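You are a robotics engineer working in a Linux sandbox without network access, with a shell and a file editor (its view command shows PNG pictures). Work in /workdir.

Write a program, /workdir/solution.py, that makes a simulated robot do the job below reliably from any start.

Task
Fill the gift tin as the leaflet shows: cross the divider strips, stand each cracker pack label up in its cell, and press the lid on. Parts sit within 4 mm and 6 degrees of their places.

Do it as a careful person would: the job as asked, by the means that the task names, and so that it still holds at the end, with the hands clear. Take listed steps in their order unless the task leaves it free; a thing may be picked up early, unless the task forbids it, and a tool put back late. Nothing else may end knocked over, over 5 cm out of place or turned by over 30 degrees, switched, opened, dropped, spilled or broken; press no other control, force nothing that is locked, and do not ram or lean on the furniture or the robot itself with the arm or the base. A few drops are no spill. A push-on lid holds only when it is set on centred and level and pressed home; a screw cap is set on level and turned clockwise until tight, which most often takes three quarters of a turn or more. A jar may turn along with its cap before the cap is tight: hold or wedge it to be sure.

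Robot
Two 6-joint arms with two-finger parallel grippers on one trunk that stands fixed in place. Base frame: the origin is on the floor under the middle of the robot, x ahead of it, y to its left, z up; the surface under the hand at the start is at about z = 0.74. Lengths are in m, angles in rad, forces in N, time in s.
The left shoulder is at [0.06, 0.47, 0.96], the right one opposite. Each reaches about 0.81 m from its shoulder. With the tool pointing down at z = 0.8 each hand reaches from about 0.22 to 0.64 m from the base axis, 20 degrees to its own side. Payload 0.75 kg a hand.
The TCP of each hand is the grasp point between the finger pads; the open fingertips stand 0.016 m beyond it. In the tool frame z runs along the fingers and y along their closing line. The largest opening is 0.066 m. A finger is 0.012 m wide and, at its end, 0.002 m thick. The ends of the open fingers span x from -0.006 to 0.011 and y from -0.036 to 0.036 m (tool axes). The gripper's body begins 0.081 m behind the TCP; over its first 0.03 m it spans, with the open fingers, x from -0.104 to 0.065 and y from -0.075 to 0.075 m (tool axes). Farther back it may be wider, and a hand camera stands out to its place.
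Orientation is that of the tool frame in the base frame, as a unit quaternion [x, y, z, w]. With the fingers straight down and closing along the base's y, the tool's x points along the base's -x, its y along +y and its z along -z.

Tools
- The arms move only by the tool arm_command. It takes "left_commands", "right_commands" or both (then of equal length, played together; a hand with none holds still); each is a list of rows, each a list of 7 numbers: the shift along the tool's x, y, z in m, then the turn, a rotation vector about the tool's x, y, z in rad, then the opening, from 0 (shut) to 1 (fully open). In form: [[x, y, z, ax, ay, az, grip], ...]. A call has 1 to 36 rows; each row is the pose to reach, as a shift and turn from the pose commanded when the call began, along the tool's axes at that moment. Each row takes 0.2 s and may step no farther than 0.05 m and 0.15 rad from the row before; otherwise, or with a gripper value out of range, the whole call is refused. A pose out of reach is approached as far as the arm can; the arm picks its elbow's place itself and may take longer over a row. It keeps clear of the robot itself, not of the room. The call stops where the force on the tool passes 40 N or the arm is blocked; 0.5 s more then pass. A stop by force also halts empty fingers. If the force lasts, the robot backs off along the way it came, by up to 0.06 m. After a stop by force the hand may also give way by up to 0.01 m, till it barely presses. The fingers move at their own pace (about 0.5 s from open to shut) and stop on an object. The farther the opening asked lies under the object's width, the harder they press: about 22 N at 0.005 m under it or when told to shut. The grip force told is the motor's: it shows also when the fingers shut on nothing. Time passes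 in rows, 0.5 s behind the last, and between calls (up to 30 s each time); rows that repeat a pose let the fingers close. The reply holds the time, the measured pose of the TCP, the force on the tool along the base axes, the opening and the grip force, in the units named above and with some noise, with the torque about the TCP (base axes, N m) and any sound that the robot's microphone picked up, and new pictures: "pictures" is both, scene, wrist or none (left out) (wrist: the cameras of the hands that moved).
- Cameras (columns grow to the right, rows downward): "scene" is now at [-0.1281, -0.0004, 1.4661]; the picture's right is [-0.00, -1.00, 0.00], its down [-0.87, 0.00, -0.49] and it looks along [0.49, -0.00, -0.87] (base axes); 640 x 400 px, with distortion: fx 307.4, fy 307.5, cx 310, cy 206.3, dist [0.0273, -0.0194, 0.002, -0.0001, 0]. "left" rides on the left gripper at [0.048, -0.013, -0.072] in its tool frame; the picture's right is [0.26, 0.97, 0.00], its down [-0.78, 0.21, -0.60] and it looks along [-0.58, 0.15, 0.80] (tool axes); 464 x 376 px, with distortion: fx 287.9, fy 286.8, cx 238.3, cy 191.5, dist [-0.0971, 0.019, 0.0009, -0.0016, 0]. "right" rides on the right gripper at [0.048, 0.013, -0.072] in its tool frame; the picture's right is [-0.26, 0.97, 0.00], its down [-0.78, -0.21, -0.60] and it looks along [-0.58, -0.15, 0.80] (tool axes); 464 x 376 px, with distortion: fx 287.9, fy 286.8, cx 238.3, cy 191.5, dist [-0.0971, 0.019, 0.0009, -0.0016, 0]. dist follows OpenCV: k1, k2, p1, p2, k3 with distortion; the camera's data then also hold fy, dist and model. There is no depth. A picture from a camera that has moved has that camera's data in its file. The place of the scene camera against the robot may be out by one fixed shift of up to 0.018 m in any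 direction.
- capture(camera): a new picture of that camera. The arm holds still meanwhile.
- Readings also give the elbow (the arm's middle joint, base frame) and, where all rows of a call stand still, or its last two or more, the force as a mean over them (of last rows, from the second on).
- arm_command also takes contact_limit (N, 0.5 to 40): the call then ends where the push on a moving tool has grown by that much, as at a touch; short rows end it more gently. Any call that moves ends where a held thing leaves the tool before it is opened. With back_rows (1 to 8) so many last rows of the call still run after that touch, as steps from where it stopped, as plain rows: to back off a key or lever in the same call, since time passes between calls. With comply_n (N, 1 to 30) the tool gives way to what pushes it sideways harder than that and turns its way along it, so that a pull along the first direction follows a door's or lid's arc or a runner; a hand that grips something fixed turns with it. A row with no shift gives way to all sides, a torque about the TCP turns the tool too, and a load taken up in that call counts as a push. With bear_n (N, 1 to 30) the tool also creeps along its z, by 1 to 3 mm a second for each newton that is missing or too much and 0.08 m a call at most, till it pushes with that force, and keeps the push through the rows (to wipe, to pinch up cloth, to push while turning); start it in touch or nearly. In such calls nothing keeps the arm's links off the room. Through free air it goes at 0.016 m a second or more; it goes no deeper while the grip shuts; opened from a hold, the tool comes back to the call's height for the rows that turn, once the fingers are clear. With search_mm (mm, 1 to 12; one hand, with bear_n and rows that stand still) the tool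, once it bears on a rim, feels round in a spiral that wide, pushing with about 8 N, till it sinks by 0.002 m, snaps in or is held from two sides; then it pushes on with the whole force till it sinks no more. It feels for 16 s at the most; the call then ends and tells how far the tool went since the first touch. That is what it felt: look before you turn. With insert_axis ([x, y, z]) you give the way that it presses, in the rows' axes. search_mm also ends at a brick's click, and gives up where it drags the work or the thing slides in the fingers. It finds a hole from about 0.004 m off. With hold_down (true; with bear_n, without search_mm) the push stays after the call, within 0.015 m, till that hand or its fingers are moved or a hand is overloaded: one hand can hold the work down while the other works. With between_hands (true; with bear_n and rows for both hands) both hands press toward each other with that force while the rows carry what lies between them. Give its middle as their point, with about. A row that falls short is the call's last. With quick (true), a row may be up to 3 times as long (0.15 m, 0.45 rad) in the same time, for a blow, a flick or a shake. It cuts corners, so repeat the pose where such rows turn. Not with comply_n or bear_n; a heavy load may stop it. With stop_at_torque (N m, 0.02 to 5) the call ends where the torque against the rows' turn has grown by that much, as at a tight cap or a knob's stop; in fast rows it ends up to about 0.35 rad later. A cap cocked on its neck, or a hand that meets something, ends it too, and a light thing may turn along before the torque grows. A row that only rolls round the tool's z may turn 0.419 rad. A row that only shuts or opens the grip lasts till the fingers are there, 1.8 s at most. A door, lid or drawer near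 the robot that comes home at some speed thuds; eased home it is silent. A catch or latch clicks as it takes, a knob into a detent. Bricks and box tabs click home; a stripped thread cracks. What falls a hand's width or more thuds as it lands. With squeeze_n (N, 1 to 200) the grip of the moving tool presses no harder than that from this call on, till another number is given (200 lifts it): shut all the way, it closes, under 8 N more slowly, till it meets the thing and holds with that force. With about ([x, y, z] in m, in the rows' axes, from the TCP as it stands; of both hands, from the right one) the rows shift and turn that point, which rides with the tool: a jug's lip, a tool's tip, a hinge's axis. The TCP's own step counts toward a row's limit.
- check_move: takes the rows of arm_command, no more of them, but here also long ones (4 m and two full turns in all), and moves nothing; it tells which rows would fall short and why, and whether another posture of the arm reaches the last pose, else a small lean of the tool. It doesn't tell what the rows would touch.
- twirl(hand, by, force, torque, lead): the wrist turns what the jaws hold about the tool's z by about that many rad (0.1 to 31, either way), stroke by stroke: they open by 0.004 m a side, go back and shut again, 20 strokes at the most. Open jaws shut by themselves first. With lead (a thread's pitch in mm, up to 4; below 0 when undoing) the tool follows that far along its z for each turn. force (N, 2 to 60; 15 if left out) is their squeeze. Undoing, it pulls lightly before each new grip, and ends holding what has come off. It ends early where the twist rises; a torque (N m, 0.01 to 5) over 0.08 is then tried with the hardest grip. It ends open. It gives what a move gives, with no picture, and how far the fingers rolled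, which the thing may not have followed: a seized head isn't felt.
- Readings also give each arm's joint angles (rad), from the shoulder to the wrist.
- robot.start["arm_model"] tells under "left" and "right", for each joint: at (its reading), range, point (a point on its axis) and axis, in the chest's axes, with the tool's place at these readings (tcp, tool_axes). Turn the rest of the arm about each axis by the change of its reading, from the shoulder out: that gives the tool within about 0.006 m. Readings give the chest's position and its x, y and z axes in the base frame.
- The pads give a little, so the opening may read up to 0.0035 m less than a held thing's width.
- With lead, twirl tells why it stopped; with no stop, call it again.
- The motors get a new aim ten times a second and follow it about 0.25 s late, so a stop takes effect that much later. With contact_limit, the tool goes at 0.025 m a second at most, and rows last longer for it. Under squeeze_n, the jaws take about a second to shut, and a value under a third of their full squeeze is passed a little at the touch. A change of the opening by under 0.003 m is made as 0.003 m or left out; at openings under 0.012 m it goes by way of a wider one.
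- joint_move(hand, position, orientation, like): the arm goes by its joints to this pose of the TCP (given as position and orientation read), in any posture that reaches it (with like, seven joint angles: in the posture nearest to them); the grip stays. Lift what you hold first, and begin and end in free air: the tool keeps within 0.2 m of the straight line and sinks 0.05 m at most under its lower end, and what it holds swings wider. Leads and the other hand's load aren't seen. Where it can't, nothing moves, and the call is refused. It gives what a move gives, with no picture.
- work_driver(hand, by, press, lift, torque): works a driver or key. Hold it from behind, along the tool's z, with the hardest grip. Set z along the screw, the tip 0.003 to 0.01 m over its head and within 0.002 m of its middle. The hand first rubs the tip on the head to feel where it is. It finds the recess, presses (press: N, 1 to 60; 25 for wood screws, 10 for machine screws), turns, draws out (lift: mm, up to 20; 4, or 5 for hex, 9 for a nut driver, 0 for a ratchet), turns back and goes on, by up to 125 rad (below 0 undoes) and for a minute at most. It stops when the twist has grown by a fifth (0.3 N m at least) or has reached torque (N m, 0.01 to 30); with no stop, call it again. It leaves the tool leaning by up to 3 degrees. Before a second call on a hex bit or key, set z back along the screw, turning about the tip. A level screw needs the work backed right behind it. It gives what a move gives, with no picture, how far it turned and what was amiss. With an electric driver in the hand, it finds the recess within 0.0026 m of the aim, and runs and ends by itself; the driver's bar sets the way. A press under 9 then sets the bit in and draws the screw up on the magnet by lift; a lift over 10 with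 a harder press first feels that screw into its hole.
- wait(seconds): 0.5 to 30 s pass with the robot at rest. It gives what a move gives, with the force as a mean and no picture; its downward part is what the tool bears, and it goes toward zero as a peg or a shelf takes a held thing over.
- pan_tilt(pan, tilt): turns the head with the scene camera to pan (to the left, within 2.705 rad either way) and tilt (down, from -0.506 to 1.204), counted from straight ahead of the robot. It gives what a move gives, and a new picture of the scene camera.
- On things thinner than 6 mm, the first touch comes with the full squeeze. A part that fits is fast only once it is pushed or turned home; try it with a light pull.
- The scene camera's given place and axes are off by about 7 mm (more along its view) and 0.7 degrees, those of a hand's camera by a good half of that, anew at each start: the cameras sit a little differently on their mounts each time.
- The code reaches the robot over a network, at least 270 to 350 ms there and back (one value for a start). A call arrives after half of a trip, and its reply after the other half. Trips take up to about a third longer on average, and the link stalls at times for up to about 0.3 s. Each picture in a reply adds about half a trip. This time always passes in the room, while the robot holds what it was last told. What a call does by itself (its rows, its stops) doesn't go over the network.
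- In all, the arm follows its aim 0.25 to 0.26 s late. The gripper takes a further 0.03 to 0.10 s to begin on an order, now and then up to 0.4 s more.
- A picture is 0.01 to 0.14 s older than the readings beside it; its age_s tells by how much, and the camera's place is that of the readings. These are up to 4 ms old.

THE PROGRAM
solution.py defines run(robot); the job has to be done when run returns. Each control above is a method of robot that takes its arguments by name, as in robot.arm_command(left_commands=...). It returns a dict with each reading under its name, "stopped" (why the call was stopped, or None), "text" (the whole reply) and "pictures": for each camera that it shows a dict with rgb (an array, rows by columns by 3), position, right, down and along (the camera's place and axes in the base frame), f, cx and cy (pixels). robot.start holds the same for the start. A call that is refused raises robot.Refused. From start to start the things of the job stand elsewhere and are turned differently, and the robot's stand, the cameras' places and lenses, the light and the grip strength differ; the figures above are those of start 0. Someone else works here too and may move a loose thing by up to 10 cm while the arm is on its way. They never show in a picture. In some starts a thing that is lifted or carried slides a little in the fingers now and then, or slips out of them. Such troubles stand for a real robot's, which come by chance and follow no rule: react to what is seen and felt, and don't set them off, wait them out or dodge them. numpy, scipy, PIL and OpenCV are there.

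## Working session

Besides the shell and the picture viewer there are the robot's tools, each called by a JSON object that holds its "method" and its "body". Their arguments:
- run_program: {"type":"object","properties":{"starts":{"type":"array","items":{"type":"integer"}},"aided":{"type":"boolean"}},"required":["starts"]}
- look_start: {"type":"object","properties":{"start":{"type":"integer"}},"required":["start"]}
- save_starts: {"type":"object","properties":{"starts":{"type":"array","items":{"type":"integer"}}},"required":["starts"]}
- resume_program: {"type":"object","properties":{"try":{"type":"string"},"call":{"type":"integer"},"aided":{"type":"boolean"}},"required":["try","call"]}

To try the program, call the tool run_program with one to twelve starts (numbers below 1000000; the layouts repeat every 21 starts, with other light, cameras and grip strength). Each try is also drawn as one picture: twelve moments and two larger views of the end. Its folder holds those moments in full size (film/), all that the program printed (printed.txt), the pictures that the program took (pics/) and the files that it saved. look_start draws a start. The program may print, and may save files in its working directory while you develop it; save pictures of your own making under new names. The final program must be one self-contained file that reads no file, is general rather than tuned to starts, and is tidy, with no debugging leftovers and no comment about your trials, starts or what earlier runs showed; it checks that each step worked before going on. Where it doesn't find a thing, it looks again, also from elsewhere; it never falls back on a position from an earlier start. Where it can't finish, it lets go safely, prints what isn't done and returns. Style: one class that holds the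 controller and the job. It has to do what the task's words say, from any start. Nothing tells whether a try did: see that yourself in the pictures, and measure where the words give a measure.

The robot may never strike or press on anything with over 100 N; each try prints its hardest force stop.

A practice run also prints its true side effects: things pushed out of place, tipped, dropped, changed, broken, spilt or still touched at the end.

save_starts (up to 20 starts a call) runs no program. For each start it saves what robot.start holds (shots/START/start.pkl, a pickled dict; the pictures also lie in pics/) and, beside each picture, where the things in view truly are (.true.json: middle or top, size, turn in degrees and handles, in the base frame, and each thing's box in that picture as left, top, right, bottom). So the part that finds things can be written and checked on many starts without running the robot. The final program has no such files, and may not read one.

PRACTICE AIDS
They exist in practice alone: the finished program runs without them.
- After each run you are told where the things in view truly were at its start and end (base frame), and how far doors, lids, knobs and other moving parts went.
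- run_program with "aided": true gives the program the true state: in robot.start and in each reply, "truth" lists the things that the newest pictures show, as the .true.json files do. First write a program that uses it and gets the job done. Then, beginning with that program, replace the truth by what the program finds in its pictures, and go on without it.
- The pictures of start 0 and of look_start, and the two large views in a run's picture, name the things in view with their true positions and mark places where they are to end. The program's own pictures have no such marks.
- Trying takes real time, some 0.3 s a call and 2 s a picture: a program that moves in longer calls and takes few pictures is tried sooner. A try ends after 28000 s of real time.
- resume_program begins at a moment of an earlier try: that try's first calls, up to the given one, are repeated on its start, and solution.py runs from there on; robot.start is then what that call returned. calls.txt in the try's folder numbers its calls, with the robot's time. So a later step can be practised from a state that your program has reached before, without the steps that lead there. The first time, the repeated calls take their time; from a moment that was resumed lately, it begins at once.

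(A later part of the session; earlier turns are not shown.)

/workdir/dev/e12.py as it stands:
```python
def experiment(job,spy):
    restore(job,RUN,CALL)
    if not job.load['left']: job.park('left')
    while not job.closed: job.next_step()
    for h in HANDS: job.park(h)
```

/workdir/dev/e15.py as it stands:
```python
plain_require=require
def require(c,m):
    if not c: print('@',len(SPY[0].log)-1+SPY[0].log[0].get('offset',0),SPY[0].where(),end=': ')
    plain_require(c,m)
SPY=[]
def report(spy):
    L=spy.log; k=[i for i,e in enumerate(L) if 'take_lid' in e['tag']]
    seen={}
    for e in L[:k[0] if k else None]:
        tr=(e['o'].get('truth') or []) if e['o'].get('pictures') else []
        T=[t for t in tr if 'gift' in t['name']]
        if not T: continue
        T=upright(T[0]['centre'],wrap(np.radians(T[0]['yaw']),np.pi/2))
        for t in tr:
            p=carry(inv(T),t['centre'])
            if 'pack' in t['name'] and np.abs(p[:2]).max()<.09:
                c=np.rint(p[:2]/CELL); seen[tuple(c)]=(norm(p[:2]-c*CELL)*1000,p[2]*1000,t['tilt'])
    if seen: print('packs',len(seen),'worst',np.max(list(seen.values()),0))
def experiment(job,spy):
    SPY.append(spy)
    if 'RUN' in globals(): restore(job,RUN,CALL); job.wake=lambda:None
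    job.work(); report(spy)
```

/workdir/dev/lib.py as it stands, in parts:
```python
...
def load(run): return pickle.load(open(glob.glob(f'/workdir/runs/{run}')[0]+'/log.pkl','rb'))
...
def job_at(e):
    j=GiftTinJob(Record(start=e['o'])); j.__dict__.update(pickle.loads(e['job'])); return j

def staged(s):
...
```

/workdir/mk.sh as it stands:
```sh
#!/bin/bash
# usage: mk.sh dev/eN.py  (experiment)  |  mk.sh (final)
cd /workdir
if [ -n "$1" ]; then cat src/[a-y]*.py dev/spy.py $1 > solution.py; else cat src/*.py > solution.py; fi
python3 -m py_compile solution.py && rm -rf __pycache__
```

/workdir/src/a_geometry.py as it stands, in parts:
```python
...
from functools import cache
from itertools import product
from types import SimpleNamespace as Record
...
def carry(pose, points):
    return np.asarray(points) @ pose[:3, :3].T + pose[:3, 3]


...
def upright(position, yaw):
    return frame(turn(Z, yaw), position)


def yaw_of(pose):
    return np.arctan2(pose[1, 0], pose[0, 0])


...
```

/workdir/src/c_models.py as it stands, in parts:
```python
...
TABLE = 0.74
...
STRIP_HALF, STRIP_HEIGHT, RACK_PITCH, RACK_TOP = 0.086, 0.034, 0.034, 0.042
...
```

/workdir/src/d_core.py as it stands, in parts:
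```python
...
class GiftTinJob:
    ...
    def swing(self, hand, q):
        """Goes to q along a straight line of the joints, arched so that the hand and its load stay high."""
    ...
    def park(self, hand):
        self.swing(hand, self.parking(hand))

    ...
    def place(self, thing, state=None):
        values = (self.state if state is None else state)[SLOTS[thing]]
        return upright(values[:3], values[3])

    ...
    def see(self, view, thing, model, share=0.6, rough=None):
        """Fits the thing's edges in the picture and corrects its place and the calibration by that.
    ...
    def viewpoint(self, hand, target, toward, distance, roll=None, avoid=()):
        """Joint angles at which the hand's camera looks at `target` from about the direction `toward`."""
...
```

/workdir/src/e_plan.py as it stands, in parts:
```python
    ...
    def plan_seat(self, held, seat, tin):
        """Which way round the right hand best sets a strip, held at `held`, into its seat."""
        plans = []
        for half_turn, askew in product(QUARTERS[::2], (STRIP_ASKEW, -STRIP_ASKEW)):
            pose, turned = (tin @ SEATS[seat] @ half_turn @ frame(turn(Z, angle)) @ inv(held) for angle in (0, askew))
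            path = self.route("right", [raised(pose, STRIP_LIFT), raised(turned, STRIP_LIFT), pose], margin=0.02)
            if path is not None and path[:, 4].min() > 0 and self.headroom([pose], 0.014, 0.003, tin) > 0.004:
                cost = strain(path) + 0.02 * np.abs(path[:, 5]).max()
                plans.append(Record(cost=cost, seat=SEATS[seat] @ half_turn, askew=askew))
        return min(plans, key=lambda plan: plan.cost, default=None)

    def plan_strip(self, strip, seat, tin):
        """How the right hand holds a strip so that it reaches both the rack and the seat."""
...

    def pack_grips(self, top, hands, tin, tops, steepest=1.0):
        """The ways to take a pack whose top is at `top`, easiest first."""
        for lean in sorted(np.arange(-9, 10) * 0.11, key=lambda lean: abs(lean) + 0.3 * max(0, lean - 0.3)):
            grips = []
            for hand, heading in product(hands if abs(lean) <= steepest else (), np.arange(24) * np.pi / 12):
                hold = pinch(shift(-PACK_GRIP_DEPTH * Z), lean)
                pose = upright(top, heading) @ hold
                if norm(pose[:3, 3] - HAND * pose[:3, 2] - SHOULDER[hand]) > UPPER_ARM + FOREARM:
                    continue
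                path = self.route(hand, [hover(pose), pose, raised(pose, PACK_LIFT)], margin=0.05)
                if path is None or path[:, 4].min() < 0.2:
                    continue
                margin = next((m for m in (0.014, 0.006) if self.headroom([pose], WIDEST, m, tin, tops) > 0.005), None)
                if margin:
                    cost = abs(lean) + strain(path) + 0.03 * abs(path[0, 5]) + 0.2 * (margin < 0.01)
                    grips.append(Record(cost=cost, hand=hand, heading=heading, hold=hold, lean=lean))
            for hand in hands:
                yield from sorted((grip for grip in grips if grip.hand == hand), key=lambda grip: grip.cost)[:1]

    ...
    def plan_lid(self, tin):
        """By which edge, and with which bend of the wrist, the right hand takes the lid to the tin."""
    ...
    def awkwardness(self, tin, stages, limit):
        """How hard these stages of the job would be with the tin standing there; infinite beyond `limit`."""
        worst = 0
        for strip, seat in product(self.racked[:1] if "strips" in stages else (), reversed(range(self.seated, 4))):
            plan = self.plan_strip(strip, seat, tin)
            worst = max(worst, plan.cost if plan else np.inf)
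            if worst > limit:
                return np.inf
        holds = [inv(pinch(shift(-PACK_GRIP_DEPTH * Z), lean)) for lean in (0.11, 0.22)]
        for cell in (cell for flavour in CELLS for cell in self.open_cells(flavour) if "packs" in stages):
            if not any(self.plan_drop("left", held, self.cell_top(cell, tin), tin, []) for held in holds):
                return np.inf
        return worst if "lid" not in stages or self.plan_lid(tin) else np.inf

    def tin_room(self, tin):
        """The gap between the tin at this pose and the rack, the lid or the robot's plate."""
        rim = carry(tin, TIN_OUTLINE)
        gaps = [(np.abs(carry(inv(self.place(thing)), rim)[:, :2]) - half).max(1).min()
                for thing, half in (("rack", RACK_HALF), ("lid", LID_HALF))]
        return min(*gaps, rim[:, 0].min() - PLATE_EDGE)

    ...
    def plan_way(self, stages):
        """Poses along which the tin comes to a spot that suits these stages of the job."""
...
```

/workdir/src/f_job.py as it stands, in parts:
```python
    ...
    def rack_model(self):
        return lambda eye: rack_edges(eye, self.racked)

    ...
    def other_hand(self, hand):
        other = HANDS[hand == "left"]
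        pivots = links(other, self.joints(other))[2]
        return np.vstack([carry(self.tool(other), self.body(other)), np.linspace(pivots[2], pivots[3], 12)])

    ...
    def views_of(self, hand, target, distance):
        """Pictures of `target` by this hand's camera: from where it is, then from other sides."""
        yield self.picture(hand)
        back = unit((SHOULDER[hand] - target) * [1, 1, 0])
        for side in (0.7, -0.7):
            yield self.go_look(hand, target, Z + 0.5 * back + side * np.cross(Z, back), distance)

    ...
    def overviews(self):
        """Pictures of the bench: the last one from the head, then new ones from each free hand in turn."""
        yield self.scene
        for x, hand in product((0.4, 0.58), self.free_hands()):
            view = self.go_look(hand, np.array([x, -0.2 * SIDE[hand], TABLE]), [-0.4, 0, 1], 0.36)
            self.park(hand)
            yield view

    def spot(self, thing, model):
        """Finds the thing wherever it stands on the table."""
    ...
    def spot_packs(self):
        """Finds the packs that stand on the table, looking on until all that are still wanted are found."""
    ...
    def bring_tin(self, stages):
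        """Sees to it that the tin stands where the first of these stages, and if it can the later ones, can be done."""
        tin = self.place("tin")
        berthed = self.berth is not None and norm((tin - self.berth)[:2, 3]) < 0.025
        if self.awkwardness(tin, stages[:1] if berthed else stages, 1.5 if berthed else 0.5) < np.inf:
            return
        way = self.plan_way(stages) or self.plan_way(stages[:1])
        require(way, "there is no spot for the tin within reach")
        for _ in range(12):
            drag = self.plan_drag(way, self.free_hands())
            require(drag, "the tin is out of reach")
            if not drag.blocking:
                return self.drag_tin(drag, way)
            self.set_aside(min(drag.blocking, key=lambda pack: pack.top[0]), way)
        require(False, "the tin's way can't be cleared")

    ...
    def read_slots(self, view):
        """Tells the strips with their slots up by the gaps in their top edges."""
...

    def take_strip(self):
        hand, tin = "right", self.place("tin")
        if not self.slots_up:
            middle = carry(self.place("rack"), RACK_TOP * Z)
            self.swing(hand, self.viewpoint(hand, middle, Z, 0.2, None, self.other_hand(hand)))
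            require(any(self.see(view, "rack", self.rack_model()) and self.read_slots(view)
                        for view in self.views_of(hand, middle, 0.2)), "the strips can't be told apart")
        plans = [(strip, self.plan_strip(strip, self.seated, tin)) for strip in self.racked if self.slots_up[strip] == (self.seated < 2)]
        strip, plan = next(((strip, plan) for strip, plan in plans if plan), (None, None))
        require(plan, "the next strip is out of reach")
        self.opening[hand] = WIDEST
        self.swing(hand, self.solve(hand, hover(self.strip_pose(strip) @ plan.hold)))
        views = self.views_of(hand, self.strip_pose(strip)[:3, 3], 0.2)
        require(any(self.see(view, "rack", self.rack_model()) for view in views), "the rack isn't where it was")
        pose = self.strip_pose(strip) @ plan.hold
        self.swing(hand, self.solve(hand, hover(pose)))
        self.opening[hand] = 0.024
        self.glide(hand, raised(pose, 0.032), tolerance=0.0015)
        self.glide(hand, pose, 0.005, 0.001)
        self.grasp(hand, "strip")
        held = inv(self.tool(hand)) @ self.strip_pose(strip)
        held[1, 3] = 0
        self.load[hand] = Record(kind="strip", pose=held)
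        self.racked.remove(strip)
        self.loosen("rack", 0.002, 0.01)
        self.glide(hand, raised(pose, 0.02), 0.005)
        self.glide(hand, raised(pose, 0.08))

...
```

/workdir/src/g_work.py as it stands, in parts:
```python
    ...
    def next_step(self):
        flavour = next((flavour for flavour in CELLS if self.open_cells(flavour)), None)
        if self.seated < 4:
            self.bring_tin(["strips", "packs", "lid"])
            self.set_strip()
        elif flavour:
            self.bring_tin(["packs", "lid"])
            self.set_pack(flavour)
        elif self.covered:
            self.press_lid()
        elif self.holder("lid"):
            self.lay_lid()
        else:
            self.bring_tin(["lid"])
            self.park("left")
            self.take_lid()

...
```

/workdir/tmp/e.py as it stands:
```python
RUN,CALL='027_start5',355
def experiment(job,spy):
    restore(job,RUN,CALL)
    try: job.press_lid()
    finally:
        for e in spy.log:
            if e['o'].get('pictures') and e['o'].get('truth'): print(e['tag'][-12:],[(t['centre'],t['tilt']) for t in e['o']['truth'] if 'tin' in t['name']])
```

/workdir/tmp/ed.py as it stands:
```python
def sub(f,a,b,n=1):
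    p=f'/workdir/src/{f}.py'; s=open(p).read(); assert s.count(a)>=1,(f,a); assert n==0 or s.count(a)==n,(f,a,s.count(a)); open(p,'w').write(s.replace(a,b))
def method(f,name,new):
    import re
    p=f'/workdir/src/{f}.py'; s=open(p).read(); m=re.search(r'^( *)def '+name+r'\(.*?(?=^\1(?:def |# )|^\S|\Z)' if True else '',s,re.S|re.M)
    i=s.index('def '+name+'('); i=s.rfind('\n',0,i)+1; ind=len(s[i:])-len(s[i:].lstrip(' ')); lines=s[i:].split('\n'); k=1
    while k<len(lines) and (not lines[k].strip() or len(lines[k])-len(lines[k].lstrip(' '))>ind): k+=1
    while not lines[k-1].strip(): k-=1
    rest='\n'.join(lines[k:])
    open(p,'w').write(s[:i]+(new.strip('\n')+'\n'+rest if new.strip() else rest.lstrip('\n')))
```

View /workdir/shots/16/pics/000_scene.png

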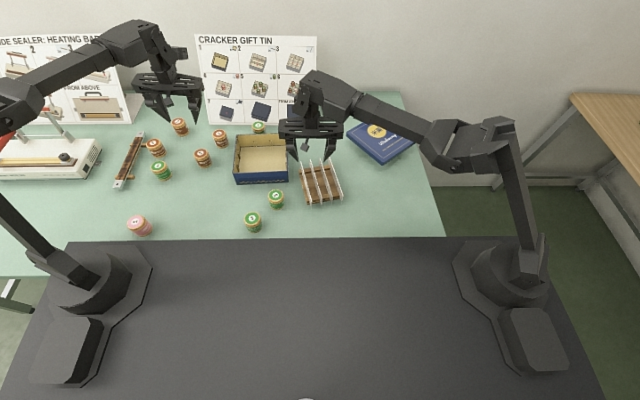

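```bash
cd /workdir && cat > tmp/r.py <<'E'
exec(open('/workdir/dev/lib.py').read())
j=staged(16)
for yaw in (0,.14,.21,.28,.42,.56,.7):
  for x in (.28,.295,.31,.325):
    for y in np.arange(0,.16,.005):
        g=upright([x,y,TABLE],yaw)
        if j.tin_room(g)>.011:
            print(yaw,x,round(y,3),[[ (p:=j.plan_strip(k,seat,g)) and round(float(p.cost),2) for k in (0,3)] for seat in range(4)],bool(j.plan_lid(g)),j.awkwardness(g,['packs'],9)); break
E
python3 tmp/r.py
```

```text
0 0.28 0.095 [[0.22, 0.22], [0.4, 0.33], [None, None], [0.21, 0.18]] True 0
0 0.295 0.1 [[0.48, 0.27], [None, 0.44], [None, None], [0.49, 0.3]] True 0
0 0.31 0.105 [[0.81, 0.33], [0.81, 0.54], [None, None], [1.11, 0.44]] True 0
0 0.325 0.105 [[0.81, 0.36], [0.81, 0.6], [None, None], [None, 0.52]] False 0
0.14 0.295 0.09 [[0.58, 0.23], [None, 0.44], [None, None], [0.51, 0.2]] True 0
0.14 0.31 0.09 [[0.9, 0.23], [None, 0.51], [None, None], [0.92, 0.26]] False 0
0.14 0.325 0.095 [[None, 0.33], [None, 0.63], [None, None], [None, 0.36]] False 0
0.21 0.295 0.085 [[0.81, 0.17], [None, 0.43], [None, 0.74], [0.82, 0.15]] True 0
0.21 0.31 0.085 [[0.95, 0.23], [None, 0.51], [None, 0.93], [0.91, 0.21]] True 0
0.21 0.325 0.09 [[None, 0.28], [None, 0.65], [None, 0.94], [None, 0.31]] False 0
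0.28 0.295 0.085 [[0.81, 0.17], [None, 0.48], [None, 0.66], [0.82, 0.16]] True 0
0.28 0.31 0.085 [[1.05, 0.22], [None, 0.57], [None, 0.72], [1.02, 0.21]] False 0
0.28 0.325 0.09 [[None, 0.28], [None, 0.71], [None, 0.85], [None, 0.3]] False 0
0.42 0.31 0.09 [[0.24, 0.24], [None, 0.75], [None, 0.65], [0.23, 0.23]] False 0
0.42 0.325 0.1 [[0.4, 0.38], [None, 0.96], [None, 0.79], [0.38, 0.35]] False 0
0.56 0.31 0.1 [[0.35, 0.34], [None, 1.12], [0.64, 0.64], [0.31, 0.31]] False 0
0.56 0.325 0.105 [[0.48, 0.47], [None, None], [None, 0.7], [0.37, 0.37]] False 0
0.7 0.31 0.105 [[0.44, 0.43], [None, None], [0.58, 0.58], [0.33, 0.33]] False 0
0.7 0.325 0.12 [[0.76, 0.76], [None, None], [0.79, 0.71], [0.49, 0.49]] False 0
```

```bash
cd /workdir && python3 - <<'E'
exec(open('/workdir/tmp/ed.py').read())
sub('a_geometry','from itertools import product','from itertools import permutations, product')
sub('e_plan','''    def pack_grips(self''','''    def plan_strips(self, tin, count):
        """The strips for the next `count` seats with their plans, chosen so that the hardest of them is easiest."""
        @cache
        def plan(strip, seat):
            return self.plan_strip(strip, seat, tin) if self.slots_up[strip] == (seat < 2) else None

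        held = [self.plan_seat(load.pose, self.seated, tin) for load in self.load.values() if load and load.kind == "strip"]
        seats = range(self.seated + len(held), min(4, self.seated + count))
        best = Record(cost=np.inf, strips=None, plans=None)
        for strips in permutations(self.racked, len(seats)) if all(held) else ():
            if all(map(plan, strips[::-1], seats[::-1])):
                plans = held + list(map(plan, strips, seats))
                best = min(best, Record(cost=max(plan.cost for plan in plans), strips=strips, plans=plans), key=cost_of)
        return best

    def pack_grips(self''')
sub('e_plan','''        worst = 0
        for strip, seat in product(self.racked[:1] if "strips" in stages else (), reversed(range(self.seated, 4))):
            plan = self.plan_strip(strip, seat, tin)
            worst = max(worst, plan.cost if plan else np.inf)
            if worst > limit:
                return np.inf
''','''        worst = self.plan_strips(tin, 4 if "strips" in stages else 1).cost if "strip" in stages else 0
        if worst > limit:
            return np.inf
''')
sub('a_geometry','''def require(''','''def cost_of(plan):
    return plan.cost


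def require(''')
for f in ('e_plan',):
    sub(f,'key=lambda plan: plan.cost','key=cost_of',0); sub(f,'key=lambda grip: grip.cost','key=cost_of')
sub('f_job','way = self.plan_way(stages) or self.plan_way(stages[:1])','way = next(filter(None, (self.plan_way(stages[:count]) for count in range(len(stages), 0, -1))), None)')
sub('g_work','["strips", "packs", "lid"]','["strip", "strips", "packs", "lid"]')
sub('f_job','''        hand, tin = "right", self.place("tin")
        if not self.slots_up:
            middle = carry(self.place("rack"), RACK_TOP * Z)
            self.swing(hand, self.viewpoint(hand, middle, Z, 0.2, None, self.other_hand(hand)))
            require(any(self.see(view, "rack", self.rack_model()) and self.read_slots(view)
                        for view in self.views_of(hand, middle, 0.2)), "the strips can't be told apart")
        plans = [(strip, self.plan_strip(strip, self.seated, tin)) for strip in self.racked if self.slots_up[strip] == (self.seated < 2)]
        strip, plan = next(((strip, plan) for strip, plan in plans if plan), (None, None))
        require(plan, "the next strip is out of reach")
''','''        hand, choices = "right", (self.plan_strips(self.place("tin"), count) for count in (4, 1))
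        choice = next((choice for choice in choices if choice.strips), None)
        require(choice, "the next strip is out of reach")
        strip, plan = choice.strips[0], choice.plans[0]
''')
sub('f_job','''    def take_strip(self):''','''    def study_rack(self, hand):
        middle = carry(self.place("rack"), RACK_TOP * Z)
        self.swing(hand, self.viewpoint(hand, middle, Z, 0.2, None, self.other_hand(hand)))
        require(any(self.see(view, "rack", self.rack_model()) and self.read_slots(view)
                    for view in self.views_of(hand, middle, 0.2)), "the strips can't be told apart")
        self.park(hand)

    def take_strip(self):''')
sub('f_job','''            self.park(hand)
        self.spot_packs()''','''            self.park(hand)
        if not self.slots_up:
            self.study_rack("right")
        self.spot_packs()''')
E
sed -i 's/j.block=j.place(.lid.);/j.slots_up={0:True,1:True,2:False,3:False}; j.block=j.place("lid");/' dev/lib.py
python3 - <<'E'
exec(open('/workdir/dev/lib.py').read())
import time
for r in ('030_start0','030_start1','030_start2','030_start3','030_start7','030_start8'): print(job_at(load(r)[-1]).slots_up)
for s,up in ((16,(0,1)),(16,(2,3)),(16,(0,2)),(10,(0,1)),(1,(0,1)),(18,(0,1)),(6,(0,1))):
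    j=staged(s); t=time.time(); st=['strip','strips','packs','lid']; j.slots_up={k:k in up for k in range(4)}
    for n in (4,3,2,1):
        w=j.plan_way(st[:n])
        if w: break
    g=w[-1] if w else None
    print(s,n,None if g is None else (g[:2,3].round(3),round(yaw_of(g),2),j.plan_strips(g,4).cost,j.plan_strips(g,4).strips),round(time.time()-t,1))
E
./mk.sh dev/e15.py
```

```text
{0: True, 1: True, 2: False, 3: False}
{0: True, 1: True, 3: False, 2: False}
{0: True, 1: True, 3: False, 2: False}
{0: True, 1: True, 3: False, 2: False}
{0: True, 1: True, 2: False, 3: False}
{0: True, 1: True, 3: False, 2: False}
16 4 (array([0.29, 0.09]), np.float64(0.28), np.float64(0.8111419270414401), (0, 1, 2, 3)) 14.2
16 4 (array([0.29, 0.09]), np.float64(0.28), np.float64(0.8160613611499077), (2, 3, 1, 0)) 12.0
16 4 (array([0.29, 0.09]), np.float64(0.28), np.float64(0.8111419270414401), (0, 2, 1, 3)) 13.7
10 4 (array([0.29, 0.01]), np.float64(-0.14), np.float64(0.03248746624900778), (0, 1, 3, 2)) 2.3
1 4 (array([0.29, 0.01]), np.float64(0.0), np.float64(0.2782708271299334), (0, 1, 2, 3)) 5.6
18 4 (array([0.29, 0.01]), np.float64(0.0), np.float64(0.3380820602074308), (0, 1, 3, 2)) 23.6
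6 4 (array([0.29, 0.01]), np.float64(-0.0), np.float64(0.032203439945295995), (0, 1, 3, 2)) 0.4
```

{"method": "run_program", "body": {"starts": [8,9,10,11,12,14,15,16], "aided": true}}

```text
start 8: the program ran to its end; ended at 1584 s after 518 calls; force stops 0; side effects: none; picture: runs/031_start8/film.png
truly, at the start (base frame, m): gift tin middle [0.518, -0.082, 0.772], turned -85.0 degrees; divider strip middle [0.548, -0.207, 0.765], turned -2.0 degrees; divider strip middle [0.547, -0.241, 0.765], turned -2.0 degrees; divider strip middle [0.546, -0.275, 0.765], turned -2.0 degrees; divider strip middle [0.544, -0.309, 0.765], turned -2.0 degrees; seaweed cracker pack middle [0.458, 0.262, 0.767], turned 169.0 degrees; soy cracker pack middle [0.358, 0.161, 0.767], turned 128.0 degrees; soy cracker pack middle [0.292, 0.279, 0.767], turned 122.0 degrees; soy cracker pack middle [0.359, 0.03, 0.767], turned 116.0 degrees; seaweed cracker pack middle [0.473, 0.065, 0.767], turned 91.0 degrees; shrimp cracker pack middle [0.508, 0.159, 0.767], turned 144.0 degrees; seaweed cracker pack middle [0.589, 0.143, 0.767], turned -2.0 degrees; seaweed cracker pack middle [0.703, 0.25, 0.767], turned -22.0 degrees; soy cracker pack middle [0.613, 0.247, 0.767], turned -143.0 degrees; tin lid middle [0.403, -0.434, 0.794], turned -94.0 degrees; scorched heating bar middle [0.53, 0.405, 0.758], turned 0.0 degrees
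truly, at the end (base frame, m): gift tin middle [0.298, 0.009, 0.772], turned -90.0 degrees; tin lid middle [0.298, 0.009, 0.8], turned -90.0 degrees; lid block middle [0.403, -0.434, 0.77], turned -94.0 degrees; thumb nut middle [0.48, 0.562, 0.817], turned -90.0 degrees; new heating bar middle [0.48, 0.68, 0.801], turned -90.0 degrees; scorched heating bar middle [0.53, 0.405, 0.758], turned 0.0 degrees; bar rest middle [0.53, 0.405, 0.746], turned 0.0 degrees; press bar middle [0.599, 0.68, 0.908], turned to 100.0 degrees (shut 0.0, open 100.0); strip rack middle [0.546, -0.258, 0.749], turned -92.0 degrees
truly, parts that move: press bar turns from 0 (shut) to 100 (open) degrees: 100 at the start, 100 to 100 on the way, 100 at the end
@ 223 next_step/set_pack/take_pack: Looking again: a shrimp pack isn't where it was.
@ 241 next_step/set_pack/take_pack: Looking again: a shrimp pack isn't where it was.
@ 261 next_step/set_pack/take_pack: Looking again: a shrimp pack isn't where it was.
The tin is filled and closed.
packs 9 worst [ 1.7 -1.   0. ]
calls 519 pics 103

start 9: the program ran to its end; ended at 1886 s after 595 calls; force stops 0; side effects: none; picture: runs/031_start9/film.png
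truly, at the start (base frame, m): gift tin middle [0.51, -0.07, 0.772], turned -90.0 degrees; divider strip middle [0.564, -0.191, 0.765], turned -1.0 degrees; divider strip middle [0.563, -0.225, 0.765], turned -1.0 degrees; divider strip middle [0.563, -0.259, 0.765], turned -1.0 degrees; divider strip middle [0.562, -0.293, 0.765], turned -1.0 degrees; seaweed cracker pack middle [0.366, -0.255, 0.767], turned -13.0 degrees; soy cracker pack middle [0.331, 0.167, 0.767], turned 52.0 degrees; soy cracker pack middle [0.694, 0.215, 0.767], turned 43.0 degrees; soy cracker pack middle [0.294, 0.008, 0.767], turned -77.0 degrees; seaweed cracker pack middle [0.374, 0.077, 0.767], turned -8.0 degrees; shrimp cracker pack middle [0.452, 0.261, 0.767], turned -138.0 degrees; seaweed cracker pack middle [0.626, 0.104, 0.767], turned 125.0 degrees; seaweed cracker pack middle [0.545, 0.099, 0.767], turned 174.0 degrees; soy cracker pack middle [0.585, 0.214, 0.767], turned -178.0 degrees; tin lid middle [0.571, -0.433, 0.794], turned -87.0 degrees; strip rack middle [0.563, -0.242, 0.749], turned -91.0 degrees
truly, at the end (base frame, m): gift tin middle [0.322, -0.019, 0.772], turned -92.0 degrees; tin lid middle [0.304, -0.019, 0.805], turned -2.0 degrees; thumb nut middle [0.48, 0.562, 0.817], turned -90.0 degrees; new heating bar middle [0.48, 0.68, 0.801], turned -90.0 degrees; scorched heating bar middle [0.53, 0.405, 0.758], turned 0.0 degrees; bar rest middle [0.53, 0.405, 0.746], turned 0.0 degrees; lid block middle [0.571, -0.433, 0.77], turned -87.0 degrees; press bar middle [0.599, 0.68, 0.908], turned to 100.0 degrees (shut 0.0, open 100.0)
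truly, parts that move: press bar turns from 0 (shut) to 100 (open) degrees: 100 at the start, 100 to 100 on the way, 100 at the end
@ 474 next_step/press_lid: Looking again: the lid isn't home.
@ 491 next_step/press_lid: Looking again: the lid isn't home.
@ 508 next_step/press_lid: Looking again: the lid isn't home.
@ 525 next_step/press_lid: Looking again: the lid isn't home.
@ 542 next_step/press_lid: Looking again: the lid isn't home.
@ 559 next_step/press_lid: Looking again: the lid isn't home.
@ 576 next_step/press_lid: Looking again: the lid isn't home.
@ 593 next_step/press_lid: Looking again: the lid isn't home.
Not done.
packs 9 worst [ 2.4 -1.   0. ]
calls 596 pics 103

start 10: the program ran to its end; ended at 1474 s after 482 calls; force stops 0; side effects: none; picture: runs/031_start10/film.png
truly, at the start (base frame, m): gift tin middle [0.497, -0.066, 0.772], turned -87.0 degrees; divider strip middle [0.395, -0.199, 0.765], turned 8.0 degrees; divider strip middle [0.4, -0.233, 0.765], turned 8.0 degrees; divider strip middle [0.405, -0.266, 0.765], turned 8.0 degrees; divider strip middle [0.41, -0.3, 0.765], turned 8.0 degrees; seaweed cracker pack middle [0.336, -0.018, 0.767], turned -15.0 degrees; soy cracker pack middle [0.357, 0.07, 0.767], turned -106.0 degrees; soy cracker pack middle [0.606, 0.299, 0.767], turned 42.0 degrees; soy cracker pack middle [0.395, 0.164, 0.767], turned 10.0 degrees; seaweed cracker pack middle [0.542, 0.094, 0.767], turned -104.0 degrees; shrimp cracker pack middle [0.308, 0.185, 0.767], turned 3.0 degrees; seaweed cracker pack middle [0.411, 0.286, 0.767], turned 71.0 degrees; seaweed cracker pack middle [0.495, 0.282, 0.767], turned -128.0 degrees; soy cracker pack middle [0.652, 0.01, 0.767], turned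 -167.0 degrees; tin lid middle [0.461, -0.465, 0.794], turned -82.0 degrees; strip rack middle [0.403, -0.249, 0.749], turned -82.0 degrees
truly, at the end (base frame, m): gift tin middle [0.294, 0.006, 0.772], turned -90.0 degrees; divider strip middle [0.265, 0.006, 0.761], turned 90.0 degrees; divider strip middle [0.323, 0.007, 0.761], turned 90.0 degrees; divider strip middle [0.294, -0.023, 0.761], turned 0.0 degrees; divider strip middle [0.294, 0.035, 0.761], turned 0.0 degrees; seaweed cracker pack middle [0.293, 0.063, 0.771], turned -162.0 degrees; soy cracker pack middle [0.352, 0.067, 0.771], turned -118.0 degrees; soy cracker pack middle [0.236, -0.052, 0.771], turned 173.0 degrees; soy cracker pack middle [0.234, 0.065, 0.771], turned 10.0 degrees; seaweed cracker pack middle [0.294, -0.052, 0.771], turned -164.0 degrees; shrimp cracker pack middle [0.293, 0.006, 0.771], turned -19.0 degrees; seaweed cracker pack middle [0.235, 0.006, 0.771], turned -78.0 degrees; seaweed cracker pack middle [0.351, 0.006, 0.771], turned -135.0 degrees; soy cracker pack middle [0.652, 0.01, 0.767], turned -167.0 degrees; tin lid middle [0.461, -0.465, 0.794], turned -82.0 degrees; thumb nut middle [0.48, 0.562, 0.817], turned -90.0 degrees
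@ 385 next_step/set_pack/set_aside: Looking again: a soy pack is out of reach.
@ 400 next_step/set_pack/set_aside: Looking again: a soy pack is out of reach.
@ 413 next_step/set_pack/set_aside: Looking again: a soy pack is out of reach.
@ 426 next_step/set_pack/set_aside: Looking again: a soy pack is out of reach.
@ 441 next_step/set_pack/set_aside: Looking again: a soy pack is out of reach.
@ 454 next_step/set_pack/set_aside: Looking again: a soy pack is out of reach.
@ 467 next_step/set_pack/set_aside: Looking again: a soy pack is out of reach.
@ 482 next_step/set_pack/set_aside: Looking again: a soy pack is out of reach.
Not done.
packs 8 worst [ 2.5 -1.   0. ]
calls 483 pics 106

start 11: the program ran to its end; ended at 1635 s after 529 calls; force stops 0; side effects: none; picture: runs/031_start11/film.png
truly, at the start (base frame, m): gift tin middle [0.603, -0.132, 0.772], turned -95.0 degrees; divider strip middle [0.606, -0.268, 0.765], turned 2.0 degrees; divider strip middle [0.607, -0.302, 0.765], turned 2.0 degrees; divider strip middle [0.608, -0.336, 0.765], turned 2.0 degrees; divider strip middle [0.61, -0.37, 0.765], turned 2.0 degrees; seaweed cracker pack middle [0.415, -0.21, 0.767], turned -6.0 degrees; soy cracker pack middle [0.333, 0.178, 0.767], turned -81.0 degrees; soy cracker pack middle [0.704, 0.218, 0.767], turned 121.0 degrees; soy cracker pack middle [0.582, 0.246, 0.767], turned -7.0 degrees; seaweed cracker pack middle [0.609, 0.159, 0.767], turned -44.0 degrees; shrimp cracker pack middle [0.444, 0.206, 0.767], turned -153.0 degrees; seaweed cracker pack middle [0.413, -0.065, 0.767], turned -129.0 degrees; seaweed cracker pack middle [0.627, 0.078, 0.767], turned -169.0 degrees; soy cracker pack middle [0.286, -0.065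, 0.767], turned -66.0 degrees; tin lid middle [0.541, -0.495, 0.794], turned -87.0 degrees; new heating bar middle [0.53, 0.63, 0.801], turned -90.0 degrees
truly, at the end (base frame, m): gift tin middle [0.293, 0.005, 0.772], turned -91.0 degrees; tin lid middle [0.293, 0.004, 0.8], turned -1.0 degrees; thumb nut middle [0.53, 0.512, 0.817], turned -90.0 degrees; lid block middle [0.542, -0.495, 0.77], turned -87.0 degrees; new heating bar middle [0.53, 0.63, 0.801], turned -90.0 degrees; press bar middle [0.649, 0.63, 0.908], turned to 100.0 degrees (shut 0.0, open 100.0); scorched heating bar middle [0.58, 0.355, 0.758], turned 0.0 degrees; bar rest middle [0.58, 0.355, 0.746], turned 0.0 degrees
truly, parts that move: press bar turns from 0 (shut) to 100 (open) degrees: 100 at the start, 100 to 100 on the way, 100 at the end
@ 195 next_step/bring_tin: Looking again: there is no spot for the tin within reach.
@ 442 next_step/set_pack/take_pack: Looking again: a soy pack isn't where it was.
The tin is filled and closed.
packs 9 worst [ 3.1 -1.   0. ]
calls 530 pics 95

start 12: the program ran to its end; ended at 1467 s after 487 calls; force stops 0; side effects: none; picture: runs/031_start12/film.png
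truly, at the start (base frame, m): gift tin middle [0.534, 0.096, 0.772], turned -90.0 degrees; divider strip middle [0.478, -0.098, 0.765], turned -9.0 degrees; divider strip middle [0.472, -0.132, 0.765], turned -9.0 degrees; divider strip middle [0.467, -0.165, 0.765], turned -9.0 degrees; divider strip middle [0.461, -0.199, 0.765], turned -9.0 degrees; seaweed cracker pack middle [0.317, 0.356, 0.767], turned 4.0 degrees; soy cracker pack middle [0.556, 0.441, 0.767], turned -95.0 degrees; soy cracker pack middle [0.394, 0.38, 0.767], turned -8.0 degrees; soy cracker pack middle [0.576, 0.257, 0.767], turned -120.0 degrees; seaweed cracker pack middle [0.314, 0.027, 0.767], turned -131.0 degrees; shrimp cracker pack middle [0.301, 0.153, 0.767], turned 13.0 degrees; seaweed cracker pack middle [0.612, -0.115, 0.767], turned -8.0 degrees; seaweed cracker pack middle [0.295, 0.453, 0.767], turned 78.0 degrees; soy cracker pack middle [0.601, 0.341, 0.767], turned 11.0 degrees; tin lid middle [0.58, -0.34, 0.794], turned -93.0 degrees; strip rack middle [0.469, -0.148, 0.749], turned -99.0 degrees
truly, at the end (base frame, m): gift tin middle [0.294, 0.014, 0.772], turned -90.0 degrees; tin lid middle [0.294, 0.014, 0.799], turned 0.0 degrees; thumb nut middle [0.48, 0.712, 0.817], turned -90.0 degrees; scorched heating bar middle [0.53, 0.555, 0.758], turned 0.0 degrees; bar rest middle [0.53, 0.555, 0.746], turned 0.0 degrees; lid block middle [0.579, -0.34, 0.77], turned -93.0 degrees
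The tin is filled and closed.
packs 9 worst [ 2.1 -1.   0. ]
calls 488 pics 80

start 14: the program ran to its end; ended at 1501 s after 494 calls; force stops 0; side effects: none; picture: runs/031_start14/film.png
truly, at the start (base frame, m): gift tin middle [0.51, -0.081, 0.772], turned 81.0 degrees; divider strip middle [0.466, -0.23, 0.765], turned 9.0 degrees; divider strip middle [0.472, -0.264, 0.765], turned 9.0 degrees; divider strip middle [0.478, -0.298, 0.765], turned 9.0 degrees; divider strip middle [0.483, -0.331, 0.765], turned 9.0 degrees; seaweed cracker pack middle [0.572, 0.273, 0.767], turned 82.0 degrees; soy cracker pack middle [0.478, 0.154, 0.767], turned 87.0 degrees; soy cracker pack middle [0.708, 0.165, 0.767], turned -156.0 degrees; soy cracker pack middle [0.351, -0.134, 0.767], turned -24.0 degrees; seaweed cracker pack middle [0.381, 0.279, 0.767], turned -121.0 degrees; shrimp cracker pack middle [0.342, 0.15, 0.767], turned 108.0 degrees; seaweed cracker pack middle [0.56, 0.08, 0.767], turned 124.0 degrees; seaweed cracker pack middle [0.436, 0.07, 0.767], turned -100.0 degrees; soy cracker pack middle [0.612, 0.17, 0.767], turned -146.0 degrees; tin lid middle [0.513, -0.466, 0.794], turned -83.0 degrees; strip rack middle [0.475, -0.281, 0.749], turned -81.0 degrees
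truly, at the end (base frame, m): gift tin middle [0.298, 0.017, 0.772], turned 89.0 degrees; tin lid middle [0.298, 0.017, 0.799], turned 0.0 degrees; thumb nut middle [0.48, 0.562, 0.817], turned -90.0 degrees; lid block middle [0.513, -0.466, 0.77], turned -83.0 degrees; new heating bar middle [0.48, 0.68, 0.801], turned -90.0 degrees; scorched heating bar middle [0.53, 0.405, 0.758], turned 0.0 degrees; bar rest middle [0.53, 0.405, 0.746], turned 0.0 degrees; press bar middle [0.599, 0.68, 0.908], turned to 100.0 degrees (shut 0.0, open 100.0); strip rack middle [0.475, -0.279, 0.749], turned -80.0 degrees
truly, parts that move: press bar turns from 0 (shut) to 100 (open) degrees: 100 at the start, 100 to 100 on the way, 100 at the end
!! 245 set_pack/lower_pack/swing stopped in row 9 (left hand): the held thing left the tool; the commanded pose is now the measured one []
@ 245 set_pack/lower_pack/swing: Looking again: the left arm was stopped.
The tin is filled and closed.
packs 9 worst [ 2. -1.  0.]
calls 495 pics 91

start 15: the program ran to its end; ended at 2118 s after 706 calls; force stops 0; side effects: none; picture: runs/031_start15/film.png
truly, at the start (base frame, m): gift tin middle [0.602, -0.048, 0.772], turned 90.0 degrees; divider strip middle [0.56, -0.164, 0.765], turned 0.0 degrees; divider strip middle [0.56, -0.198, 0.765], turned 0.0 degrees; divider strip middle [0.56, -0.232, 0.765], turned 0.0 degrees; divider strip middle [0.56, -0.266, 0.765], turned 0.0 degrees; seaweed cracker pack middle [0.41, 0.018, 0.767], turned -81.0 degrees; soy cracker pack middle [0.371, 0.375, 0.767], turned 164.0 degrees; soy cracker pack middle [0.322, 0.105, 0.767], turned -102.0 degrees; soy cracker pack middle [0.431, 0.157, 0.767], turned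 15.0 degrees; seaweed cracker pack middle [0.625, 0.133, 0.767], turned 160.0 degrees; shrimp cracker pack middle [0.57, 0.229, 0.767], turned 71.0 degrees; seaweed cracker pack middle [0.429, 0.274, 0.767], turned -53.0 degrees; seaweed cracker pack middle [0.599, 0.344, 0.767], turned 73.0 degrees; soy cracker pack middle [0.724, 0.176, 0.767], turned 0.0 degrees; tin lid middle [0.481, -0.396, 0.794], turned -100.0 degrees; scorched heating bar middle [0.58, 0.455, 0.758], turned 0.0 degrees
truly, at the end (base frame, m): gift tin middle [0.298, 0.011, 0.772], turned 90.0 degrees; tin lid middle [0.298, 0.011, 0.799], turned -90.0 degrees; lid block middle [0.481, -0.396, 0.77], turned -100.0 degrees; thumb nut middle [0.53, 0.612, 0.817], turned -90.0 degrees; scorched heating bar middle [0.58, 0.455, 0.758], turned 0.0 degrees; bar rest middle [0.58, 0.455, 0.746], turned 0.0 degrees; new heating bar middle [0.53, 0.73, 0.801], turned -90.0 degrees
@ 18 next_step/bring_tin: Looking again: the tin is out of reach.
@ 210 next_step/bring_tin: Looking again: the tin's way can't be cleared.
The tin is filled and closed.
packs 9 worst [ 2.1 -1.   0. ]
calls 707 pics 118

start 16: the program ran to its end; ended at 1683 s after 543 calls; force stops 0; side effects: none; picture: runs/031_start16/film.png
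truly, at the start (base frame, m): gift tin middle [0.515, 0.144, 0.772], turned -87.0 degrees; divider strip middle [0.411, -0.008, 0.765], turned 12.0 degrees; divider strip middle [0.417, -0.042, 0.765], turned 12.0 degrees; divider strip middle [0.424, -0.075, 0.765], turned 12.0 degrees; divider strip middle [0.431, -0.108, 0.765], turned 12.0 degrees; seaweed cracker pack middle [0.262, 0.151, 0.767], turned 26.0 degrees; soy cracker pack middle [0.519, 0.35, 0.767], turned -128.0 degrees; soy cracker pack middle [0.567, 0.522, 0.767], turned -141.0 degrees; soy cracker pack middle [0.615, 0.303, 0.767], turned 45.0 degrees; seaweed cracker pack middle [0.658, 0.165, 0.767], turned 2.0 degrees; shrimp cracker pack middle [0.255, 0.482, 0.767], turned -74.0 degrees; seaweed cracker pack middle [0.464, 0.476, 0.767], turned -3.0 degrees; seaweed cracker pack middle [0.343, 0.086, 0.767], turned 116.0 degrees; soy cracker pack middle [0.677, 0.464, 0.767], turned 143.0 degrees; tin lid middle [0.594, -0.286, 0.794], turned -53.0 degrees; strip rack middle [0.421, -0.058, 0.749], turned -78.0 degrees
truly, at the end (base frame, m): gift tin middle [0.313, 0.096, 0.772], turned -65.0 degrees; tin lid middle [0.313, 0.096, 0.799], turned 25.0 degrees; scorched heating bar middle [0.53, 0.605, 0.758], turned 0.0 degrees; bar rest middle [0.53, 0.605, 0.746], turned 0.0 degrees; thumb nut middle [0.48, 0.762, 0.817], turned -90.0 degrees; lid block middle [0.594, -0.286, 0.77], turned -53.0 degrees
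@ 524 next_step/press_lid: Looking again: the lid isn't home.
The tin is filled and closed.
packs 9 worst [ 2.2 -1.   0. ]
calls 544 pics 88
```

```bash
cd /workdir && ls && wc -l src/*.py && cat mk.sh rs.sh && ls runs 2>/dev/null | tail -5
```

```text
dev
mk.sh
pics
rs.sh
runs
shots
solution.py
src
start0
tmp
  205 src/a_geometry.py
  170 src/b_vision.py
  150 src/c_models.py
  111 src/c_survey.py
  341 src/d_core.py
  235 src/e_plan.py
  481 src/f_job.py
   64 src/g_work.py
    4 src/z_run.py
 1761 total
#!/bin/bash
# usage: mk.sh dev/eN.py  (experiment)  |  mk.sh (final)
cd /workdir
if [ -n "$1" ]; then cat src/[a-y]*.py dev/spy.py $1 > solution.py; else cat src/*.py > solution.py; fi
python3 -m py_compile solution.py && rm -rf __pycache__
#!/bin/bash
# rs.sh RUN CALL [experiment]
cd /workdir; (echo "RUN,CALL='$1',$2"; cat ${3:-dev/e12.py}) > tmp/e.py; ./mk.sh tmp/e.py
031_start14
031_start15
031_start16
031_start8
031_start9
```

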